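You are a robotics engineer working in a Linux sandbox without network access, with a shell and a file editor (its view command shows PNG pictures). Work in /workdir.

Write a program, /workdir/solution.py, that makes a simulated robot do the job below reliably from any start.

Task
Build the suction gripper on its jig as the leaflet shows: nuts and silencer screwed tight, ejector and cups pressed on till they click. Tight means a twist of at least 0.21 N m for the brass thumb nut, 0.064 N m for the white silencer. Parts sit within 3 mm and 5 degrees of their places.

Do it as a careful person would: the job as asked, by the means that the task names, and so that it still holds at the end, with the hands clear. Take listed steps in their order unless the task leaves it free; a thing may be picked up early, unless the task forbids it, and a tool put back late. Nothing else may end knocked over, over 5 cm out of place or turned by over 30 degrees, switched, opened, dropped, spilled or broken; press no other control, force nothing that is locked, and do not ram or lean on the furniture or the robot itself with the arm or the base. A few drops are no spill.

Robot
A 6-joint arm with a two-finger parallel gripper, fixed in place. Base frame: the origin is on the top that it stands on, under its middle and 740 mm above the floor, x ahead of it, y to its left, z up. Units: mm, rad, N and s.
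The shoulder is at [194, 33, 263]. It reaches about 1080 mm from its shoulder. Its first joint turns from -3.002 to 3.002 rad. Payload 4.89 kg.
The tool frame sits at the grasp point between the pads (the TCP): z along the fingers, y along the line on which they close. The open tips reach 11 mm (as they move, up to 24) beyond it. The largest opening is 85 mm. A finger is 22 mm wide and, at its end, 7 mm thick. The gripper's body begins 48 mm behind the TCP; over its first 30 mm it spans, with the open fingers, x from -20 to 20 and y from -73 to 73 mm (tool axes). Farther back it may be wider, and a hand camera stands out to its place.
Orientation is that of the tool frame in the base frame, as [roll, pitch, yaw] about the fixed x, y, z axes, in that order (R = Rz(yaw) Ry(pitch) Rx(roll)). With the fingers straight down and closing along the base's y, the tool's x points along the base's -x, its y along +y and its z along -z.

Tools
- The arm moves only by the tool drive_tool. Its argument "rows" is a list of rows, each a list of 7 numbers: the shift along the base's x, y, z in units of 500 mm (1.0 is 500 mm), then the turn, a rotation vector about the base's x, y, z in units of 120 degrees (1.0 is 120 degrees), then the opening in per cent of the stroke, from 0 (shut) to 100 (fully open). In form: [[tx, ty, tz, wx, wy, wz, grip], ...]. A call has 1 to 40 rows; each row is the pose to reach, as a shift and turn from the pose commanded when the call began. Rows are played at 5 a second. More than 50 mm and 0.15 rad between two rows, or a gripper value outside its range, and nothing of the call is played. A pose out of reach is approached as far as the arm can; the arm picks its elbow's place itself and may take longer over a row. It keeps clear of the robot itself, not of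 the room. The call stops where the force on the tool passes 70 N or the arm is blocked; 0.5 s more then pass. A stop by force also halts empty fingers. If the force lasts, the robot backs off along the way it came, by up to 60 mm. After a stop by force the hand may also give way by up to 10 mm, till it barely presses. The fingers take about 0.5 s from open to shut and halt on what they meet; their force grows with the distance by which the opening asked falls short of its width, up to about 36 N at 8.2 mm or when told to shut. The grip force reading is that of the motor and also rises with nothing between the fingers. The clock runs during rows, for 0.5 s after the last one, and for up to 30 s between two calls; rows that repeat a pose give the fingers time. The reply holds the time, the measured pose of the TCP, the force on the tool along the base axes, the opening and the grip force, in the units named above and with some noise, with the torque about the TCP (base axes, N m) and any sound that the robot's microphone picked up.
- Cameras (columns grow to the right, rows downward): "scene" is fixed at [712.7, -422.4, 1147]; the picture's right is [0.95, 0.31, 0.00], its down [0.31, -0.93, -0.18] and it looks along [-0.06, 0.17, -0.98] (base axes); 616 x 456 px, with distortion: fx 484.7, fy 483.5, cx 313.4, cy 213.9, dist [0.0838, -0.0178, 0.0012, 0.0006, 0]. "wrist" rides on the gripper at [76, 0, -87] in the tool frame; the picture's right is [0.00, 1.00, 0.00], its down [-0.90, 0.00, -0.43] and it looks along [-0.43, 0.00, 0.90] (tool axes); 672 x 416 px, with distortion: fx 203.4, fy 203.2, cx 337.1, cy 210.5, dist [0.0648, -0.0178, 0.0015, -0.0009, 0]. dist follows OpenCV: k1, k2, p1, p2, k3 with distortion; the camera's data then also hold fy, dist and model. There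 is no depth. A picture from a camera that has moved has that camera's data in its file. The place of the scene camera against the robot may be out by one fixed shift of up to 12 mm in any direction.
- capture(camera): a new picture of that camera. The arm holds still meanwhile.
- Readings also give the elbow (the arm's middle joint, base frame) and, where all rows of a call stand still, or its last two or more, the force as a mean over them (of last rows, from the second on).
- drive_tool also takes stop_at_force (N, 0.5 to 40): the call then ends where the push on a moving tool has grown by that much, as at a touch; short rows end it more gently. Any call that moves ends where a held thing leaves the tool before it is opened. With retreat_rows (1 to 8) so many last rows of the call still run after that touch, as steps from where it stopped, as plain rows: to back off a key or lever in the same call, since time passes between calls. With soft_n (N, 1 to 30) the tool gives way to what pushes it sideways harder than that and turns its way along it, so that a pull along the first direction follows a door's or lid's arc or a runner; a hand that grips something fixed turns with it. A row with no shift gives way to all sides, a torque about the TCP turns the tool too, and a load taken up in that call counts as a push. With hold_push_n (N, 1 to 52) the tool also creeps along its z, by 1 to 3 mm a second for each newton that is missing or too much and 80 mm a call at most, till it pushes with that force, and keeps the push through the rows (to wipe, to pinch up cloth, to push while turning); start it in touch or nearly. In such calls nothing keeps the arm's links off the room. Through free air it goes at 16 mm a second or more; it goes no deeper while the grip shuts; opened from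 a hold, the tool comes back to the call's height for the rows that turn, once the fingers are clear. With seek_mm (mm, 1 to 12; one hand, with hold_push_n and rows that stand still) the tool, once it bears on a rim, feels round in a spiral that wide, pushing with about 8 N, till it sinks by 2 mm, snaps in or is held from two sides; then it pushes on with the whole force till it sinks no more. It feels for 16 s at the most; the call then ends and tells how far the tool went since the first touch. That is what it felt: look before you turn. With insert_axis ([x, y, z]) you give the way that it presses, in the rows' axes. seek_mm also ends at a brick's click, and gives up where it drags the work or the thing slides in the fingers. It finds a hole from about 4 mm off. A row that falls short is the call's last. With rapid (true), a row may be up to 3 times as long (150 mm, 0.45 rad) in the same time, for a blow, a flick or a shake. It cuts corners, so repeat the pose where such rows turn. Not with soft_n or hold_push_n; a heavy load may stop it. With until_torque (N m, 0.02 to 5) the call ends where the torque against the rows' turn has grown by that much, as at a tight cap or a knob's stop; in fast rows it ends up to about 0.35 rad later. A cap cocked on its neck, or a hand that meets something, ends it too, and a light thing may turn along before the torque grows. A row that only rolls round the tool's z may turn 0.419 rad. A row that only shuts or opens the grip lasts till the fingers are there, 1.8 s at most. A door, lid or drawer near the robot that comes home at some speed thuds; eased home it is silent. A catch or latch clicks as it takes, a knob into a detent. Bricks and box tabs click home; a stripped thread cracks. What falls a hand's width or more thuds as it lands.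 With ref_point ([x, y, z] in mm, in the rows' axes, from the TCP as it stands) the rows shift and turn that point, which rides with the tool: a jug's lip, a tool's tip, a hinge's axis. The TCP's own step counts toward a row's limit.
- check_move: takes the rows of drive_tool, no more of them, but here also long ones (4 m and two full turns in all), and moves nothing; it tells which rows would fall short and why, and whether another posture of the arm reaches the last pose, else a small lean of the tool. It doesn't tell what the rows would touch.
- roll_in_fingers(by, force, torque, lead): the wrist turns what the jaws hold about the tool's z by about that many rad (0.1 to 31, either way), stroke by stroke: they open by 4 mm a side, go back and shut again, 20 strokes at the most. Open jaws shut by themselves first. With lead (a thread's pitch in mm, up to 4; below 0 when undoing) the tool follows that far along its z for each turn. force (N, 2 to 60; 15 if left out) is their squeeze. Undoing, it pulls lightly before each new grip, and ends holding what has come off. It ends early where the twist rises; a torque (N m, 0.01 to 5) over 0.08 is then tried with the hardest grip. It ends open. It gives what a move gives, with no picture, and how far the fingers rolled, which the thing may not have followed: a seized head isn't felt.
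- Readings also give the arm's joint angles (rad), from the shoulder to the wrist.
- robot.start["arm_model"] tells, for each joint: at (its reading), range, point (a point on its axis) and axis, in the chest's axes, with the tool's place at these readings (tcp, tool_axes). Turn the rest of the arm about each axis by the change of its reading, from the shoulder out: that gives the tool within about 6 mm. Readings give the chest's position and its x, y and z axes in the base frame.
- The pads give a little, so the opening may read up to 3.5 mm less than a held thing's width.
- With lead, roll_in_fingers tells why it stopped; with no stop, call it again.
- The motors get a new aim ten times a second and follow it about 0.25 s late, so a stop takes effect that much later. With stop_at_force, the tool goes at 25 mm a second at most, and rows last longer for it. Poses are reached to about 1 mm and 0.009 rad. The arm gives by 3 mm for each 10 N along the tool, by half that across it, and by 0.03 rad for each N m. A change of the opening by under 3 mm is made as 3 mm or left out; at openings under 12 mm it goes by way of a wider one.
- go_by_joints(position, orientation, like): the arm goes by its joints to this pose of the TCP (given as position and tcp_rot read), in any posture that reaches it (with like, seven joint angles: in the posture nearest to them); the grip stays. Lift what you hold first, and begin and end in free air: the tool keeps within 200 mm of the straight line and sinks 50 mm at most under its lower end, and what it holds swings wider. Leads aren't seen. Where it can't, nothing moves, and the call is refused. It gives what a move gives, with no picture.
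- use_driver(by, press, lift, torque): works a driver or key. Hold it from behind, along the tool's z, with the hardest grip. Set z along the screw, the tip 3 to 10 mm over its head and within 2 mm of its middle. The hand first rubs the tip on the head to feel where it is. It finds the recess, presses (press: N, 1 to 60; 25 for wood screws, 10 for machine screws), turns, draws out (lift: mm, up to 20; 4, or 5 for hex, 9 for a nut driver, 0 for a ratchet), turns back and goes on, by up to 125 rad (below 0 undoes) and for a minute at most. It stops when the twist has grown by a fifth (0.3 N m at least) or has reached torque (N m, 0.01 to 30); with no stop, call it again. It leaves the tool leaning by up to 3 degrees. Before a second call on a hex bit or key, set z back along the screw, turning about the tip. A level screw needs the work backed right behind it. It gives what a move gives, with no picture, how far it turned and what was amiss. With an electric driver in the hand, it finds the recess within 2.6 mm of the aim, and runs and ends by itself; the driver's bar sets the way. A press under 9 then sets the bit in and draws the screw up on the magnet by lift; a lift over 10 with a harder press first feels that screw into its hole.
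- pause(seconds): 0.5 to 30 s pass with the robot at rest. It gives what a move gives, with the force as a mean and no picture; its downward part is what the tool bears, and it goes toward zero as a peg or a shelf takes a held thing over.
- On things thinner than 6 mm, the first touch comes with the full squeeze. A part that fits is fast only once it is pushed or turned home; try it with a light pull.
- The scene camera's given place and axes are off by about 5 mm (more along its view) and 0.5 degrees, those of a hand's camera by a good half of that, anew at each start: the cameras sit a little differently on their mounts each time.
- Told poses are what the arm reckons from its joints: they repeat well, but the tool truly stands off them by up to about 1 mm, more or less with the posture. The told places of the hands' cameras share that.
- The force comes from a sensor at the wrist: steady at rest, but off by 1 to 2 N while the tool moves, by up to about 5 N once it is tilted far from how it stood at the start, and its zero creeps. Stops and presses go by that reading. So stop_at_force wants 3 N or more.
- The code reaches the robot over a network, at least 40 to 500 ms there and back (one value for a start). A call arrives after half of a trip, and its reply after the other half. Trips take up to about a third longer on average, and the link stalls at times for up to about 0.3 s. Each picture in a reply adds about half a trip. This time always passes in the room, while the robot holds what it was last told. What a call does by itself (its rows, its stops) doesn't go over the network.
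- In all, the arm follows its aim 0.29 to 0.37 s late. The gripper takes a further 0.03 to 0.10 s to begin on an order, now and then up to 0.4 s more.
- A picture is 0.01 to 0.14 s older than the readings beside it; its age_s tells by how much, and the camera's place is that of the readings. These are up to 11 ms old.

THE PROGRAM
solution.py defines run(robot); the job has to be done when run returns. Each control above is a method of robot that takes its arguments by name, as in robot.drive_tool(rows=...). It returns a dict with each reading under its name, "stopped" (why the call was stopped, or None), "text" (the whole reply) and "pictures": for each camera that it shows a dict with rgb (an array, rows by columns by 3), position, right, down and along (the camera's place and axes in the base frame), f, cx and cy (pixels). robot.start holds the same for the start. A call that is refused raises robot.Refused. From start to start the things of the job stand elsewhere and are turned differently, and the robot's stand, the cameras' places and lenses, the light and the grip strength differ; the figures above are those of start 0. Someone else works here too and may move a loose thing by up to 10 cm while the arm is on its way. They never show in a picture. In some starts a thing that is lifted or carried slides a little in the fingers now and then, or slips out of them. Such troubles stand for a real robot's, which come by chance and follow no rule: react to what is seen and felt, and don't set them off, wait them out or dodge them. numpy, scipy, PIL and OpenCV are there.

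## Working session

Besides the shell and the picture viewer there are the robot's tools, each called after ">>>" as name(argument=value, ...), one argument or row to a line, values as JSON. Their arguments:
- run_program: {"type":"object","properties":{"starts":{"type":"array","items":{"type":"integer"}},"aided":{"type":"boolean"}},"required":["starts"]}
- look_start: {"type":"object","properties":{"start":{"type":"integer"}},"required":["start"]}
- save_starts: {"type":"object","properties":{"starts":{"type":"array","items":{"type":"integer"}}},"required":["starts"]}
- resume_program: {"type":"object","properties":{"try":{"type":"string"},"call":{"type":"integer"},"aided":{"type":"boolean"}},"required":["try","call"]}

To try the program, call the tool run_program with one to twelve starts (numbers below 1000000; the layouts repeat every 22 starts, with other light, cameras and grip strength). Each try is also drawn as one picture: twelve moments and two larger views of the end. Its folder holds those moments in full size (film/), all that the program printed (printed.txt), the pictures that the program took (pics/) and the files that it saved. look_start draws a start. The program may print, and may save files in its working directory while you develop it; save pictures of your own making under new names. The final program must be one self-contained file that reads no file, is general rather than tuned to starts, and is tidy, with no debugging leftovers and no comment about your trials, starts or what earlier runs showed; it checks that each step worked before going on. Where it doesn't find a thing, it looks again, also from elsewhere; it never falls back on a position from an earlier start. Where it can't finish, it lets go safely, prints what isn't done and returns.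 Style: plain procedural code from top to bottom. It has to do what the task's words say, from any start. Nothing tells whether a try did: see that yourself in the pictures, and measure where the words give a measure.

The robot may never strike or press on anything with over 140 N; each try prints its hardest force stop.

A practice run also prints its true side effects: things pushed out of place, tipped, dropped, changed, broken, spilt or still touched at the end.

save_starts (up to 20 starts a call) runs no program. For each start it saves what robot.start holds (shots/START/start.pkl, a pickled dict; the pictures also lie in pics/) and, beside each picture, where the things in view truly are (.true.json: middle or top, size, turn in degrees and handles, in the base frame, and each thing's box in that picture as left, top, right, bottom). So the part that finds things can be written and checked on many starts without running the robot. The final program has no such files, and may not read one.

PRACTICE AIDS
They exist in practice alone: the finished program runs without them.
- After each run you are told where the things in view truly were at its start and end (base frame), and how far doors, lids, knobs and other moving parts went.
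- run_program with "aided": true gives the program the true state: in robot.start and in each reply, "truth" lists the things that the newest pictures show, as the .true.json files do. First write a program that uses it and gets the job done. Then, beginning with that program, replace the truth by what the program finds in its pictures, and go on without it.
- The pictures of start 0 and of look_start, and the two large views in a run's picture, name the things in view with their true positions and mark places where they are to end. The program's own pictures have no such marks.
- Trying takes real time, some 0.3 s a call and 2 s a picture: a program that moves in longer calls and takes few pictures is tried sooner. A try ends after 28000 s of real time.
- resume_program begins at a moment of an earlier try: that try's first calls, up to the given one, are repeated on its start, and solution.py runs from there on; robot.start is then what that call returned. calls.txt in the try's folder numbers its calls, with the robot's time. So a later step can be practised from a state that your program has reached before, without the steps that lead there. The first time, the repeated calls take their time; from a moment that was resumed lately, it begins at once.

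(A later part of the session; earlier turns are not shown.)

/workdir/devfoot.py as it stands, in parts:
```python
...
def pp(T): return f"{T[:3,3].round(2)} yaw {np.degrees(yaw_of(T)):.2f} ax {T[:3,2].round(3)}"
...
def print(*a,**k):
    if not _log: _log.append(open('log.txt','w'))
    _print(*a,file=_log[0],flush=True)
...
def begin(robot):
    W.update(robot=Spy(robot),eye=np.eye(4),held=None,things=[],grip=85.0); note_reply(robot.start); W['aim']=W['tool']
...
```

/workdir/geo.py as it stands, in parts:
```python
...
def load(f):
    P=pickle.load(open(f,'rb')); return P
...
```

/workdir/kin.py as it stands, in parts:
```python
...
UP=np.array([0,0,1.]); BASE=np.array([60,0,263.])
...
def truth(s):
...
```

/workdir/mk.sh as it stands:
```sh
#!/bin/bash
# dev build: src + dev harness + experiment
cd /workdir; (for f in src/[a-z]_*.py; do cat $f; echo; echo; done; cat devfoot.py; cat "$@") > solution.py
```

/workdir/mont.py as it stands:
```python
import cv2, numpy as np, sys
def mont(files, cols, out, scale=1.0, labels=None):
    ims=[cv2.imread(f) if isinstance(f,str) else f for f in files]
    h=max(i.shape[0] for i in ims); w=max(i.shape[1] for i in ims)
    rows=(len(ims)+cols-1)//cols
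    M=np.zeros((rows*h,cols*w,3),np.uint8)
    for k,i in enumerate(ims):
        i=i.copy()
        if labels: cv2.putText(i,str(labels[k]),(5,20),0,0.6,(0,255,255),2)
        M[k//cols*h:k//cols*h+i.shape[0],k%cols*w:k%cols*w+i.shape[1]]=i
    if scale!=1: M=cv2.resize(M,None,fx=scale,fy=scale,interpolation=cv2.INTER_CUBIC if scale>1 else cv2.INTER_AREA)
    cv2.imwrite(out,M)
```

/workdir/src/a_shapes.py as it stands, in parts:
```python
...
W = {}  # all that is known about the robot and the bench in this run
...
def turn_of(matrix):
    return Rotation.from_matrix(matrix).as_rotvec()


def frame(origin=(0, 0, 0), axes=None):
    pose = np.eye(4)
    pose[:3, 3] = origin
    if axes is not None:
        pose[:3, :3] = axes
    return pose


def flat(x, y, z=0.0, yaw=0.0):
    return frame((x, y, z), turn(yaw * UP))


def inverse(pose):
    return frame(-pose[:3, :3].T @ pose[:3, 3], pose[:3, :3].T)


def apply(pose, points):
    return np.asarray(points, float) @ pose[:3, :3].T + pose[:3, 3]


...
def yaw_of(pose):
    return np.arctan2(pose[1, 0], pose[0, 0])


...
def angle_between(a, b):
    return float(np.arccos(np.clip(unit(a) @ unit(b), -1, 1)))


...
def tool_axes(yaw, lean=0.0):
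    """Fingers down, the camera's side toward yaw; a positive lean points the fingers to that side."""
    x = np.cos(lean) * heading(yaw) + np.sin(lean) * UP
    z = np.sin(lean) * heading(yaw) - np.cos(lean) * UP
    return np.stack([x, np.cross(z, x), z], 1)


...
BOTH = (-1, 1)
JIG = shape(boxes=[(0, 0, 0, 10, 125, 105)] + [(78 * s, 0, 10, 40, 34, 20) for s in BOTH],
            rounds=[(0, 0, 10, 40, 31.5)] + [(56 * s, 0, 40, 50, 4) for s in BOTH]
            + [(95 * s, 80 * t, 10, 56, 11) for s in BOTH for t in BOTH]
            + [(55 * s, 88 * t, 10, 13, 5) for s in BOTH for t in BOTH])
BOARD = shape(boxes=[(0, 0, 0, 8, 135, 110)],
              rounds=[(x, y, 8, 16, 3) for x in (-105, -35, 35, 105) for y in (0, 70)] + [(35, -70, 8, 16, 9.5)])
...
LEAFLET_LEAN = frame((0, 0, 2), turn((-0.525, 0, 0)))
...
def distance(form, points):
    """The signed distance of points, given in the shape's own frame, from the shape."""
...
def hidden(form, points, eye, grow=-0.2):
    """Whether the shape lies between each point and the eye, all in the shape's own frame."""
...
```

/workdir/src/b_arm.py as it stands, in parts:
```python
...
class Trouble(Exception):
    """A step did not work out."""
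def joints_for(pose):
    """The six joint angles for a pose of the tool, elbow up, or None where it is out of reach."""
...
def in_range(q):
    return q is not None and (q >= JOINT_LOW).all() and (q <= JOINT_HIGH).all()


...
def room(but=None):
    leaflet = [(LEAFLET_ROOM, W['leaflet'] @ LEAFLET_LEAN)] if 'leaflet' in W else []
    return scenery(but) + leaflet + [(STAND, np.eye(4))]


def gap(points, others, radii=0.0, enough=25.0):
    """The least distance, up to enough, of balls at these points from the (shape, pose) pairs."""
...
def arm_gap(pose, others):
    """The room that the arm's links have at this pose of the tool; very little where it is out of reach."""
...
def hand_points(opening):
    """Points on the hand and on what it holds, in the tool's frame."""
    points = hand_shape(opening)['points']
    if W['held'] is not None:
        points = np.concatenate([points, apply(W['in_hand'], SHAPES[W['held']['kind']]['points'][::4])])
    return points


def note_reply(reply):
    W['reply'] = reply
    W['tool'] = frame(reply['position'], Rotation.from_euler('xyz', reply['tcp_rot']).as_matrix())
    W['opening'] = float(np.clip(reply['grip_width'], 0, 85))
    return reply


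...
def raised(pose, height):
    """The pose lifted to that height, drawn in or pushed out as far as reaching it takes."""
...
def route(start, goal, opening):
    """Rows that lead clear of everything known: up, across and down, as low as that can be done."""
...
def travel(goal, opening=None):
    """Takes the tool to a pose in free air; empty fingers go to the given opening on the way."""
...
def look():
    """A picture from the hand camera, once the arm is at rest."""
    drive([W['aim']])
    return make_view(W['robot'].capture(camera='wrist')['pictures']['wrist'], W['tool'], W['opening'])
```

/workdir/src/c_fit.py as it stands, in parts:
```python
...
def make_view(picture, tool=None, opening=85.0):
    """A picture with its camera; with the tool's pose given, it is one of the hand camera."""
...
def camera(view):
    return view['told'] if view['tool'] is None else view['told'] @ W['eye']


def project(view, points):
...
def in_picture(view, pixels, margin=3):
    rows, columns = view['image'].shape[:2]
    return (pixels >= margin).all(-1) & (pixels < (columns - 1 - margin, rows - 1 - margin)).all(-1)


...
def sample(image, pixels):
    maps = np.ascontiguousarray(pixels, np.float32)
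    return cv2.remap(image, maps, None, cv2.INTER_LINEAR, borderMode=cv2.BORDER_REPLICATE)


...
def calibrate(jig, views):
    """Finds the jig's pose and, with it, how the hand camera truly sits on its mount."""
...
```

View /workdir/start0/pics/000_scene.png

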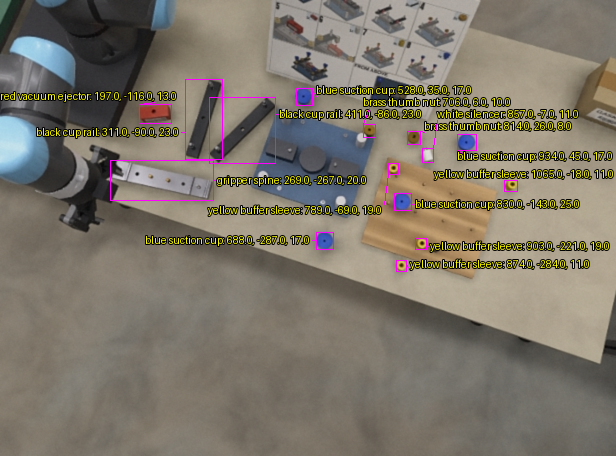

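```bash
cd /workdir; cat > t4.py <<'E'
from dv import *
import kin
for s in range(18):
    a=sorted((t['name'],tuple(t['centre'])) for t in json.load(open(f'shots/{s}/pics/000_scene.true.json'))['things'])
    b=sorted((t['name'],tuple(t['centre'])) for t in json.load(open(f'shots/{s+22}/pics/000_scene.true.json'))['things'])
    print(s,len(a),len(b),len(set(a)&set(b)),end=' | ')
def ortho(view,x0,y0,x1,y1,mm,z):
    X,Y=np.meshgrid(np.arange(x0,x1,mm),np.arange(y1,y0,-mm)); P=np.stack([X,Y,X*0+z],-1).astype(float)
    u=project(view,P); im=sample(view['image'],u); im[~in_picture(view,u)]=0; return im
ims=[]
for s in (1,3,4,6,9,12,15,20,23,28,33,38):
    st=pickle.load(open(f'shots/{s}/start.pkl','rb')); v=make_view(st['pictures']['scene'])
    ims.append(ortho(v,-100,-800,1500,900,4,0)[...,::-1].astype(np.uint8))
mont(ims,4,'v/a.png')
E
python3 t4.py
```

```text
0 15 16 15 | 1 16 16 16 | 2 16 16 16 | 3 15 16 15 | 4 16 16 16 | 5 15 16 15 | 6 15 16 15 | 7 15 16 15 | 8 16 16 16 | 9 15 16 15 | 10 16 15 15 | 11 16 16 16 | 12 16 16 16 | 13 16 15 15 | 14 15 16 15 | 15 16 16 16 | 16 16 16 16 | 17 16 16 16 | 
```

View /workdir/v/a.png

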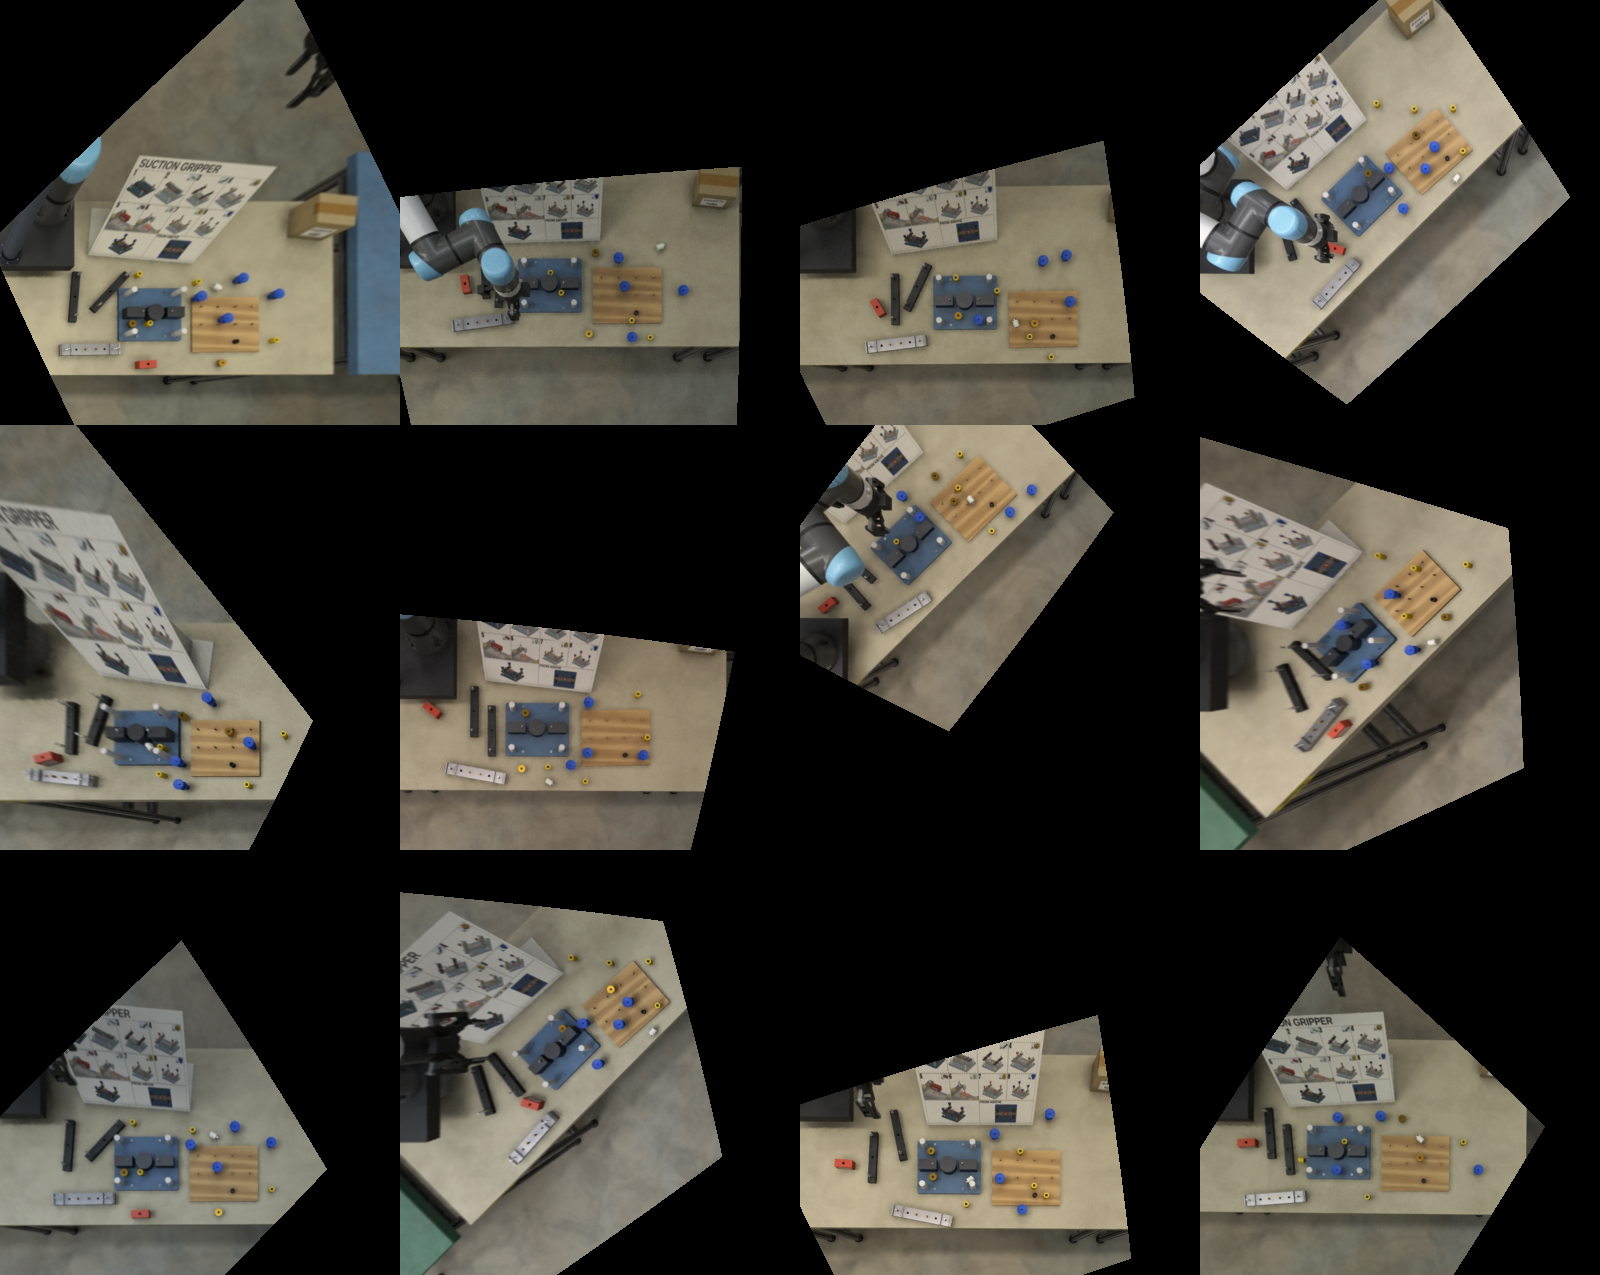

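```bash
cd /workdir; cat > t5.py <<'E'
from dv import *
import kin
ims=[]
for s in (1,4,9,12,20,23,28,38,2,13,16,33):
    st=pickle.load(open(f'shots/{s}/start.pkl','rb')); v=make_view(st['pictures']['scene'])
    L=[t for t in kin.truth(s%22) if t['name']=='leaflet'][0]
    T=flat(*L['centre'][:2],0,np.radians(L['yaw']))@flat(0,-96)@LEAFLET_LEAN
    X,Z=np.meshgrid(np.arange(-260,260,1.3),np.arange(330,-50,-1.3)); P=apply(T,np.stack([X,0*X,Z],-1))
    u=project(v,P); im=sample(v['image'],u); im[~in_picture(v,u)]=0
    ims.append(im[...,::-1].astype(np.uint8))
mont(ims,4,'v/a.png')
E
python3 t5.py
```

```text
(no output)
```

View /workdir/v/a.png

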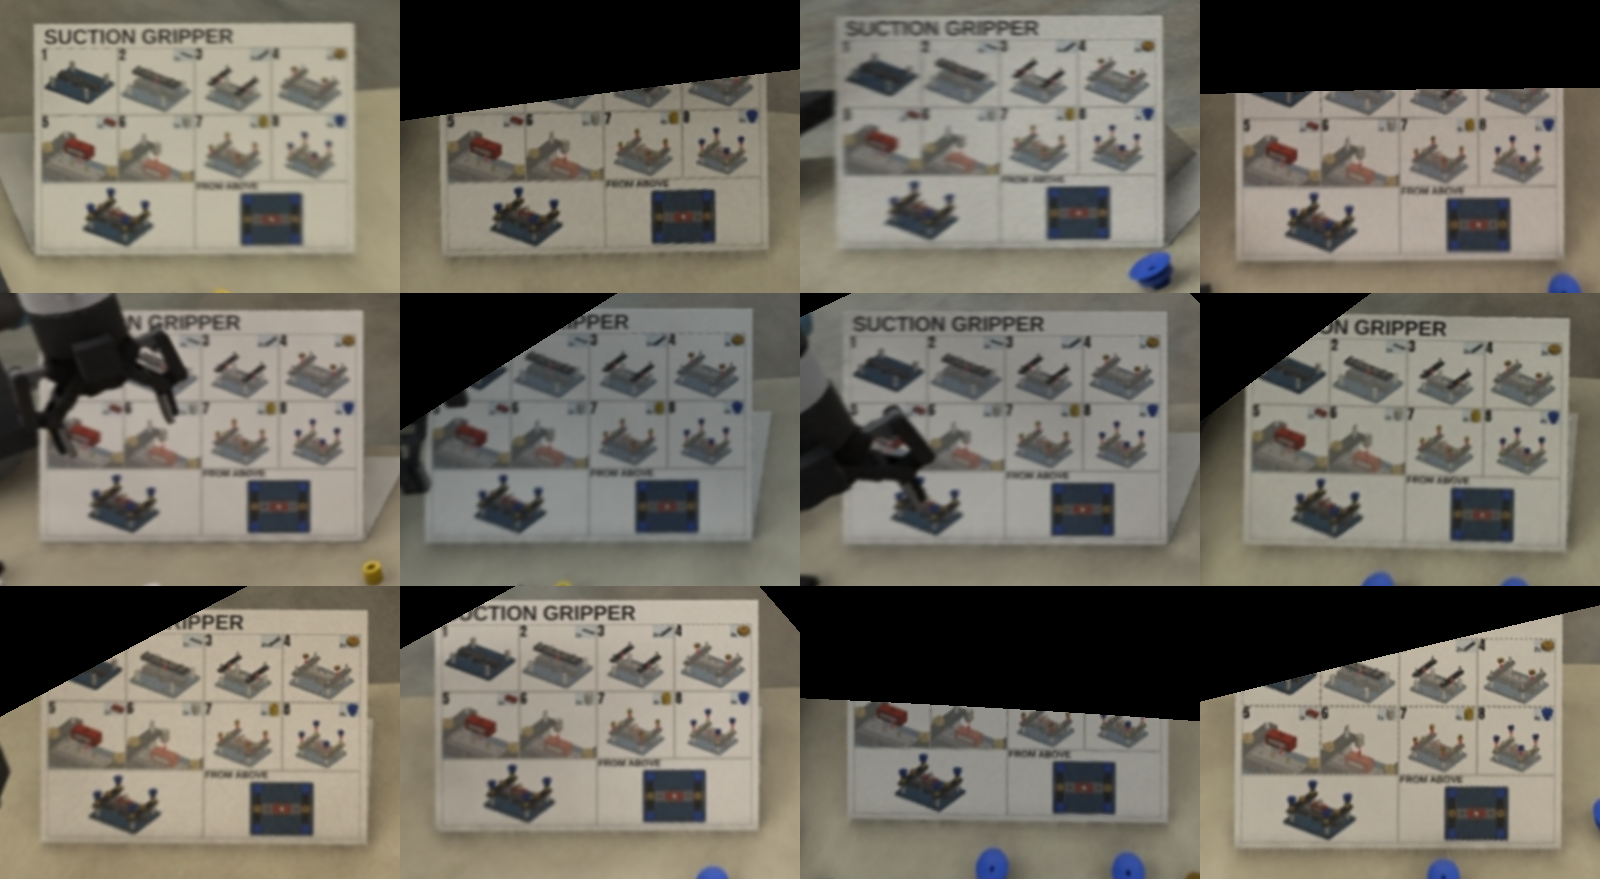

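```bash
cd /workdir; cat x2.py; ls runs; sed -n 1,40p runs/007_start11/log.txt | cut -c1-220; python3 - <<'E'
import pickle
st=pickle.load(open('shots/3/start.pkl','rb'))
print({k:(v if k not in('pictures','text','arm_model') else '') for k,v in st.items()})
print({k:v for k,v in st['pictures']['wrist'].items() if k!='rgb'})
E
```

```text
def run(robot):
    begin(robot); seed(robot.start['truth']); W['jig']=flat(510,-360,0,0); W['board']=flat(817,-402,0,0.02)
    views=[]
    for yaw,lean in ((np.pi,0),(-1.3,0.2),(0.3,-0.1)):
        R=tool_axes(yaw,lean); travel(frame(W['jig'][:3,3]+[0,0,30]-130*R[:,2],R)); views.append(look())
    W['jig'],s=calibrate(W['jig'],views); print(pp(W['jig']),s,W['eye'][:3,3],turn_of(W['eye'][:3,:3]))
    checkpoint('views')
    t=thing('spine'); xpick(t); checkpoint('spine_held')
    part=xput(W['jig']@flat(0,0,40),TWO,10,(JIG,W['jig'])); checkpoint('spine_down')
    if (inverse(part)@W['tool']@W['in_hand'])[2,3]>3: xseek(part)
    xrelease(); t['placed']=True; checkpoint('spine_done')
003_start4
004_start4
005_start4
006_start11
007_start11
008_start11
009_start11
010_start11
011_start11
012_start11
013_start11
014_start11
015_start11
016_start11
017_start11
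018_start11
019_start11
020_start11
021_start11
{'stopped': None, 'text': '', 'clock': 0.0, 'position': [416.5, -400.8, 290.1], 'tcp_rot': [-3.142, 0.0, -3.14], 'force': [0.0, 0.0, 0.0], 'torque': [0.0, 0.0, 0.0], 'grip_width': 85.1, 'finger_force': 0.1, 'joint angles': [-1.096, 0.136, 0.0, 1.833, 1.969, 1.571, -1.098], 'elbow': [93.0, -48.1, 684.0], 'chest position': [-0.0, 0.0, 263.0], 'chest axes': [[1.0, 0.0, 0.0], [0.0, 1.0, 0.0], [0.0, 0.0, 1.0]], 'pictures': '', 'arm_model': ''}
{'position': array([ 340.2, -400.9,  377.3]), 'right': array([-0.0013,  1.    , -0.002 ]), 'down': array([0.9031, 0.002 , 0.4295]), 'along': array([ 0.4295, -0.0013, -0.9031]), 'f': 203.4, 'cx': 337.1, 'cy': 210.5, 'fy': 203.2, 'dist': array([ 0.0648, -0.0178,  0.0015, -0.0009,  0.    ]), 'model': 'radial', 'age_s': 0.043}sed: can't read runs/007_start11/log.txt: No such file or directory
```

```bash
cd /workdir; cat > t6.py <<'E'
from dv import *
S=set()
for s in range(40):
    st=pickle.load(open(f'shots/{s}/start.pkl','rb')); note_reply(st); P=st['pictures']['wrist']; Q=st['pictures']['scene']
    e=inverse(W['tool'])@make_view(P)['told']
    S.add((tuple(e[:3,3].round(0)+0),tuple(e[:3,2].round(1)+0),P['f'],P['rgb'].shape,Q['rgb'].shape))
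    if s<12: print(s,Q['f'],Q['position'],Q['along'],Q['rgb'].shape)
for x in S: print(x)
E
python3 t6.py | sed 's/np.float64//g'
```

```text
0 484.7 [ 712.7 -422.4 1147. ] [-0.06  0.17 -0.98] (456, 616, 3)
1 639.8 [-348.8 -742.4 1073.9] [ 0.62  0.3  -0.72] (456, 616, 3)
2 512.9 [ 871.1 -436.2 1045.8] [-0.23  0.29 -0.93] (456, 616, 3)
3 639.8 [ 608.3 -733.8 1454.1] [-0.02  0.24 -0.97] (456, 616, 3)
4 482.8 [ 633.3 -668.5 1058.1] [-0.07  0.26 -0.96] (456, 616, 3)
5 520.5 [1004.  -606.1  932.5] [-0.44  0.41 -0.8 ] (456, 616, 3)
6 639.8 [ 950.  -302.6 1401.1] [-0.24  0.26 -0.94] (456, 616, 3)
7 560.6 [ 660.1 -636.5 1140.4] [-0.02  0.32 -0.95] (456, 616, 3)
8 487.9 [ 883.1 -540.3 1073.4] [-0.33  0.14 -0.93] (456, 616, 3)
9 526.2 [1333.7 -803.8  653.1] [-0.73  0.37 -0.57] (456, 616, 3)
10 492.8 [ 766.6 -418.3 1066.9] [-0.16  0.25 -0.95] (456, 616, 3)
11 555.0 [ 611.6 -758.2 1144.5] [-0.03  0.23 -0.97] (456, 616, 3)
(((77.0), (0.0), (-88.0)), ((-0.4), (0.0), (0.9)), 203.4, (416, 672, 3), (456, 616, 3))
(((76.0), (0.0), (-88.0)), ((-0.4), (0.0), (0.9)), 203.4, (416, 672, 3), (456, 616, 3))
(((76.0), (-1.0), (-87.0)), ((-0.4), (0.0), (0.9)), 203.4, (416, 672, 3), (456, 616, 3))
(((76.0), (0.0), (-87.0)), ((-0.4), (0.0), (0.9)), 203.4, (416, 672, 3), (456, 616, 3))
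(((77.0), (0.0), (-87.0)), ((-0.4), (0.0), (0.9)), 203.4, (416, 672, 3), (456, 616, 3))
(((77.0), (-1.0), (-87.0)), ((-0.4), (0.0), (0.9)), 203.4, (416, 672, 3), (456, 616, 3))
```

```bash
cd /workdir; cat > src/d_find.py <<'E'
# ---------------------------------------------------------------- finding the jig, the board and the leaflet

def painted(form, tones, step, border):
    """Points on the shape's top and on the bench around it, each with the tone that goes with its height."""
    x, y = [np.arange(step / 2 - reach, reach, step) for reach in step * np.ceil((form['half'][:2] + border) / step)]
    points = np.stack(np.broadcast_arrays(x[:, None], y, 0.0), -1).reshape(-1, 3)
    colours = np.zeros_like(points)
    for height, tone in tones:
        inside = distance(form, points * (1, 1, 0) + (height - 0.5) * UP) < 0
        points[inside, 2], colours[inside] = height, tone
    return points, colours


def leaflet_print():
    """Points on the lowest row of the leaflet's pictures and on the bench before it, with their tones."""
    x, z = [a.ravel() for a in np.meshgrid(np.arange(-204.0, 205, 12), np.arange(-30.0, 100, 12))]
    dark = (z > 17) & (z < 84) & (abs(x - 99) < 40) | (np.hypot((x + 100) / 40, (z - 46) / 24) < 1)
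    points = np.where(z[:, None] > 0, apply(LEAFLET_LEAN, np.c_[x, 0 * x, z]), np.c_[x, z, 0 * x])
    return points, np.where(dark[:, None], (-1.2, -1.0, -0.6), (z[:, None] > 0) * (0.08, 0.12, 0.22))


def likeness(view, marks, places, blur):
    """How well the picture correlates with the marks (points, tones) at each place (x, y, yaw)."""
    points, tones = marks
    image = np.log(cv2.GaussianBlur(view['image'], (0, 0), blur) + 10)
    scores = []
    for chunk in np.array_split(places, 1 + len(places) // 500):
        spun = (points[:, 0] + 1j * points[:, 1]) * np.exp(1j * chunk[:, 2:]) + chunk[:, :1] + 1j * chunk[:, 1:2]
        pixels = project(view, np.stack(np.broadcast_arrays(spun.real, spun.imag, points[:, 2]), -1))
        seen = in_picture(view, pixels)[..., None]
        a, b = [c - 0.7 * c.mean(-1, keepdims=True) for c in (sample(image, pixels), tones)]
        a, b = [seen * (c - (seen * c).sum(1, keepdims=True) / (seen.sum(1, keepdims=True) + 1e-6)) for c in (a, b)]
        match = (a * b).sum((1, 2)) / np.sqrt(((a * a).sum((1, 2)) + 0.002 * len(points)) * ((b * b).sum((1, 2)) + 1e-6))
        scores.append(match * seen.mean((1, 2)))
    return np.concatenate(scores)


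def search(view, marks, around, reach, step):
    """The best pose for the marks and its score, within reach (x, y, yaw) of a pose, coarse to fine."""
    best, score = around, 0.0
    for _ in range(3):
        grid = np.stack(np.meshgrid(*[np.arange(-r, r + s / 2, s) for r, s in zip(reach, step)]), -1).reshape(-1, 3)
        places = np.c_[apply(best, grid * (1, 1, 0))[:, :2], yaw_of(best) + grid[:, 2]]
        size = view['focal'][0] / np.linalg.norm(camera(view)[:3, 3] - best[:3, 3])
        scores = likeness(view, marks, places, max(0.4 * step[0], 4.0) * size)
        x, y, yaw = places[np.argmax(scores)]
        best, score, reach, step = flat(x, y, 0, yaw), scores.max(), np.multiply(step, 4 / 3), np.divide(step, 3)
    return best, score


JIG_TONES = ((10, (-0.9, -0.45, 0.0)), (40, (-1.1, -1.0, -0.8)), (56, (0.1, 0.15, 0.3)))
BOARD_TONES = ((8, (0.0, -0.22, -0.5)),)


def find_jig(view):
    return search(view, painted(JIG, JIG_TONES, 26, 20), flat(600, 0), (550, 800, np.pi / 2), (25, 25, 0.3))


def find_board(view, jig):
    """The board lies beside one short side of the jig."""
    marks = painted(BOARD, BOARD_TONES, 20, 20)
    return max((search(view, marks, jig @ flat(340 * s, 0), (100, 160, 0.3), (20, 20, 0.15)) for s in BOTH), key=lambda f: f[1])


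def find_leaflet(view, jig):
    """The leaflet stands behind one long side of the jig and faces it."""
    return max((search(view, leaflet_print(), jig @ flat(0, 0, 0, yaw) @ flat(0, 220), (240, 105, 0.3), (15, 15, 0.1))
                for yaw in (0, np.pi)), key=lambda f: f[1])
E
cat > t7.py <<'E'
from dv import *
import kin
ims=[]; J={}
for s in range(40):
    st=pickle.load(open(f'shots/{s}/start.pkl','rb')); v=make_view(st['pictures']['scene'])
    t=time.time(); j,a=find_jig(v); t1=time.time(); b,c=find_board(v,j); l,d=find_leaflet(v,j)
    if (inverse(j)@b)[0,3]<0: j=j@flat(0,0,0,np.pi)
    L=[t for t in kin.truth(s%22) if t['name']=='leaflet'][0]; T=flat(*L['centre'][:2],0,np.radians(L['yaw']))@flat(0,-96)
    f=lambda p:f"({p[0,3]:.0f},{p[1,3]:.0f},{np.degrees(yaw_of(p)):.0f})"
    print(s,f(j),'%.2f'%a,f(inverse(j)@b),'%.2f'%c,f(inverse(j)@l),'%.2f'%d,'err',f(inverse(T)@l),'t %.1f %.1f'%(t1-t,time.time()-t1))
    J[s]=(j,b,l)
pickle.dump(J,open('jigs.pkl','wb'))
E
python3 t7.py
```

```text
0 (605,-106,-2) 0.85 (304,-29,-1) 0.53 (18,193,2) 0.69 err (8,7,-0) t 0.7 0.9
1 (495,-366,4) 0.71 (293,-56,-3) 0.48 (-24,228,-8) 0.82 err (-6,-4,1) t 0.7 0.9
2 (654,-14,4) 0.80 (304,-55,-3) 0.61 (2,206,-6) 0.82 err (10,-9,1) t 0.7 0.9
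3 (498,-244,-2) 0.67 (309,-33,-0) 0.52 (-13,175,4) 0.70 err (5,19,1) t 0.7 0.9
4 (556,-312,4) 0.75 (297,-96,-21) 0.50 (-60,223,6) 0.83 err (12,-4,2) t 0.7 0.9
5 (546,-64,-0) 0.83 (307,-40,-1) 0.74 (-27,222,0) 0.68 err (-3,-2,7) t 0.7 0.9
6 (548,115,44) 0.77 (313,-62,-3) 0.39 (17,213,-1) 0.82 err (24,4,0) t 0.7 0.9
7 (607,-137,-0) 0.81 (325,-8,24) 0.46 (-10,264,-20) 0.55 err (17,69,-26) t 0.7 0.9
8 (503,-247,-2) 0.84 (300,-87,-1) 0.55 (-25,220,2) 0.81 err (2,12,2) t 0.7 0.9
9 (500,-350,-0) 0.64 (304,-31,-1) 0.39 (18,216,-6) 0.75 err (-6,8,2) t 0.7 0.9
10 (597,-47,-2) 0.82 (329,-16,-3) 0.48 (-2,232,3) 0.81 err (0,12,0) t 0.7 0.9
11 (511,-356,-4) 0.73 (304,-14,5) 0.50 (112,174,6) 0.71 err (14,-2,2) t 0.7 0.8
12 (451,-314,-0) 0.83 (321,-3,25) 0.48 (4,163,-4) 0.75 err (5,-11,2) t 0.6 0.9
13 (639,-102,-0) 0.78 (324,-45,-7) 0.60 (22,235,-1) 0.82 err (-2,8,1) t 0.7 0.9
14 (508,-373,5) 0.76 (298,-55,-6) 0.49 (97,198,-1) 0.83 err (4,-19,1) t 0.6 0.9
15 (346,417,46) 0.79 (307,-33,0) 0.69 (-97,210,-26) 0.42 err (-191,-26,-24) t 0.7 0.9
16 (459,-292,-0) 0.79 (304,-47,-2) 0.78 (13,195,4) 0.80 err (11,19,0) t 0.7 0.9
17 (547,-156,2) 0.78 (302,-60,-0) 0.70 (130,193,7) 0.82 err (1,-0,1) t 0.7 0.9
18 (534,-43,-0) 0.66 (307,-29,1) 0.49 (185,-165,175) 0.43 err (282,-279,-179) t 0.7 0.9Traceback (most recent call last):
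  File "/workdir/t7.py", line 8, in <module>
    L=[t for t in kin.truth(s%22) if t['name']=='leaflet'][0]; T=flat(*L['centre'][:2],0,np.radians(L['yaw']))@flat(0,-96)
      ~~~~~~~~~~~~~~~~~~~~~~~~~~~~~~~~~~~~~~~~~~~~~~~~~~~~^^^
IndexError: list index out of range
```

```bash
cd /workdir; cat >> src/d_find.py <<'E'


def look_at(point, distance, earlier=()):
    """A picture of the point from that far off, from another side than the earlier views."""
    others, here, options = room(), joints_for(W['aim']), []
    for lean in (0.0, -0.3, 0.3, -0.6):
        for yaw in np.arange(24) * np.pi / 12:
            axes = tool_axes(yaw, lean)
            sight = axes @ W['mount'][:3, 2]
            tool = frame(point - distance * sight - axes @ W['mount'][:3, 3], axes)
            q = joints_for(tool)
            if in_range(q):
                alike = sum(max(0, 0.65 - angle_between(sight, point - camera(v)[:3, 3])) for v in earlier)
                options.append((np.abs(q - here) @ (1, 1, 1, 0.5, 0.5, 0.3) + 3 * abs(lean) + 8 * alike, tool))
    hand = hand_points(85 if W['held'] is None else W['opening'])
    for _, tool in sorted(options, key=lambda option: option[0]):
        eye = (tool @ W['mount'])[:3, 3]
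        blind = any(hidden(form, apply(inverse(pose), [point + 15 * UP]), apply(inverse(pose), eye))[0] for form, pose in others)
        if not blind and arm_gap(tool, others) > 12 and gap(apply(tool, hand), others) > 15 and route(W['aim'], tool, 85):
            travel(tool, 85)
            return look()
    raise Trouble('there is no place to look from')
E
cat > x7.py <<'E'
def run(robot):
    begin(robot); W['mount']=inverse(W['tool'])@make_view(robot.start['pictures']['wrist'])['told']
    scene=make_view(robot.start['pictures']['scene'])
    jig,s=find_jig(scene); print('jig',pp(jig),s); W['jig']=jig
    travel(raised(W['aim'],400))
    v=look_at(jig[:3,3],540)
    jig,s=search(v,painted(JIG, JIG_TONES, 13, 20),jig,(40,40,0.2),(10,10,0.07)); print('jig',pp(jig),s); W['jig']=jig
    b,s=find_board(v,jig); print('board',pp(inverse(jig)@b),s); W['board']=b
    l,s=find_leaflet(v,jig); print('leaflet',pp(l),s); W['leaflet']=l
    if (inverse(jig)@l)[1,3]<0: jig=W['jig']=jig@flat(0,0,0,np.pi)
    views=[]
    for _ in range(3): views.append(look_at(apply(jig,(0,0,35)),230,views))
    W['jig'],s=calibrate(W['jig'],views); print(pp(W['jig']),s,W['eye'][:3,3],turn_of(W['eye'][:3,:3]))
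    for x,y in ((-280,-130),(-280,80),(0,0),(300,-100),(300,100),(480,0)):
        try: look_at(apply(W['jig'],(x,y,0)),330)
        except Trouble as e: print(e,x,y)
E
./mk.sh x7.py
```

```text
(no output)
```

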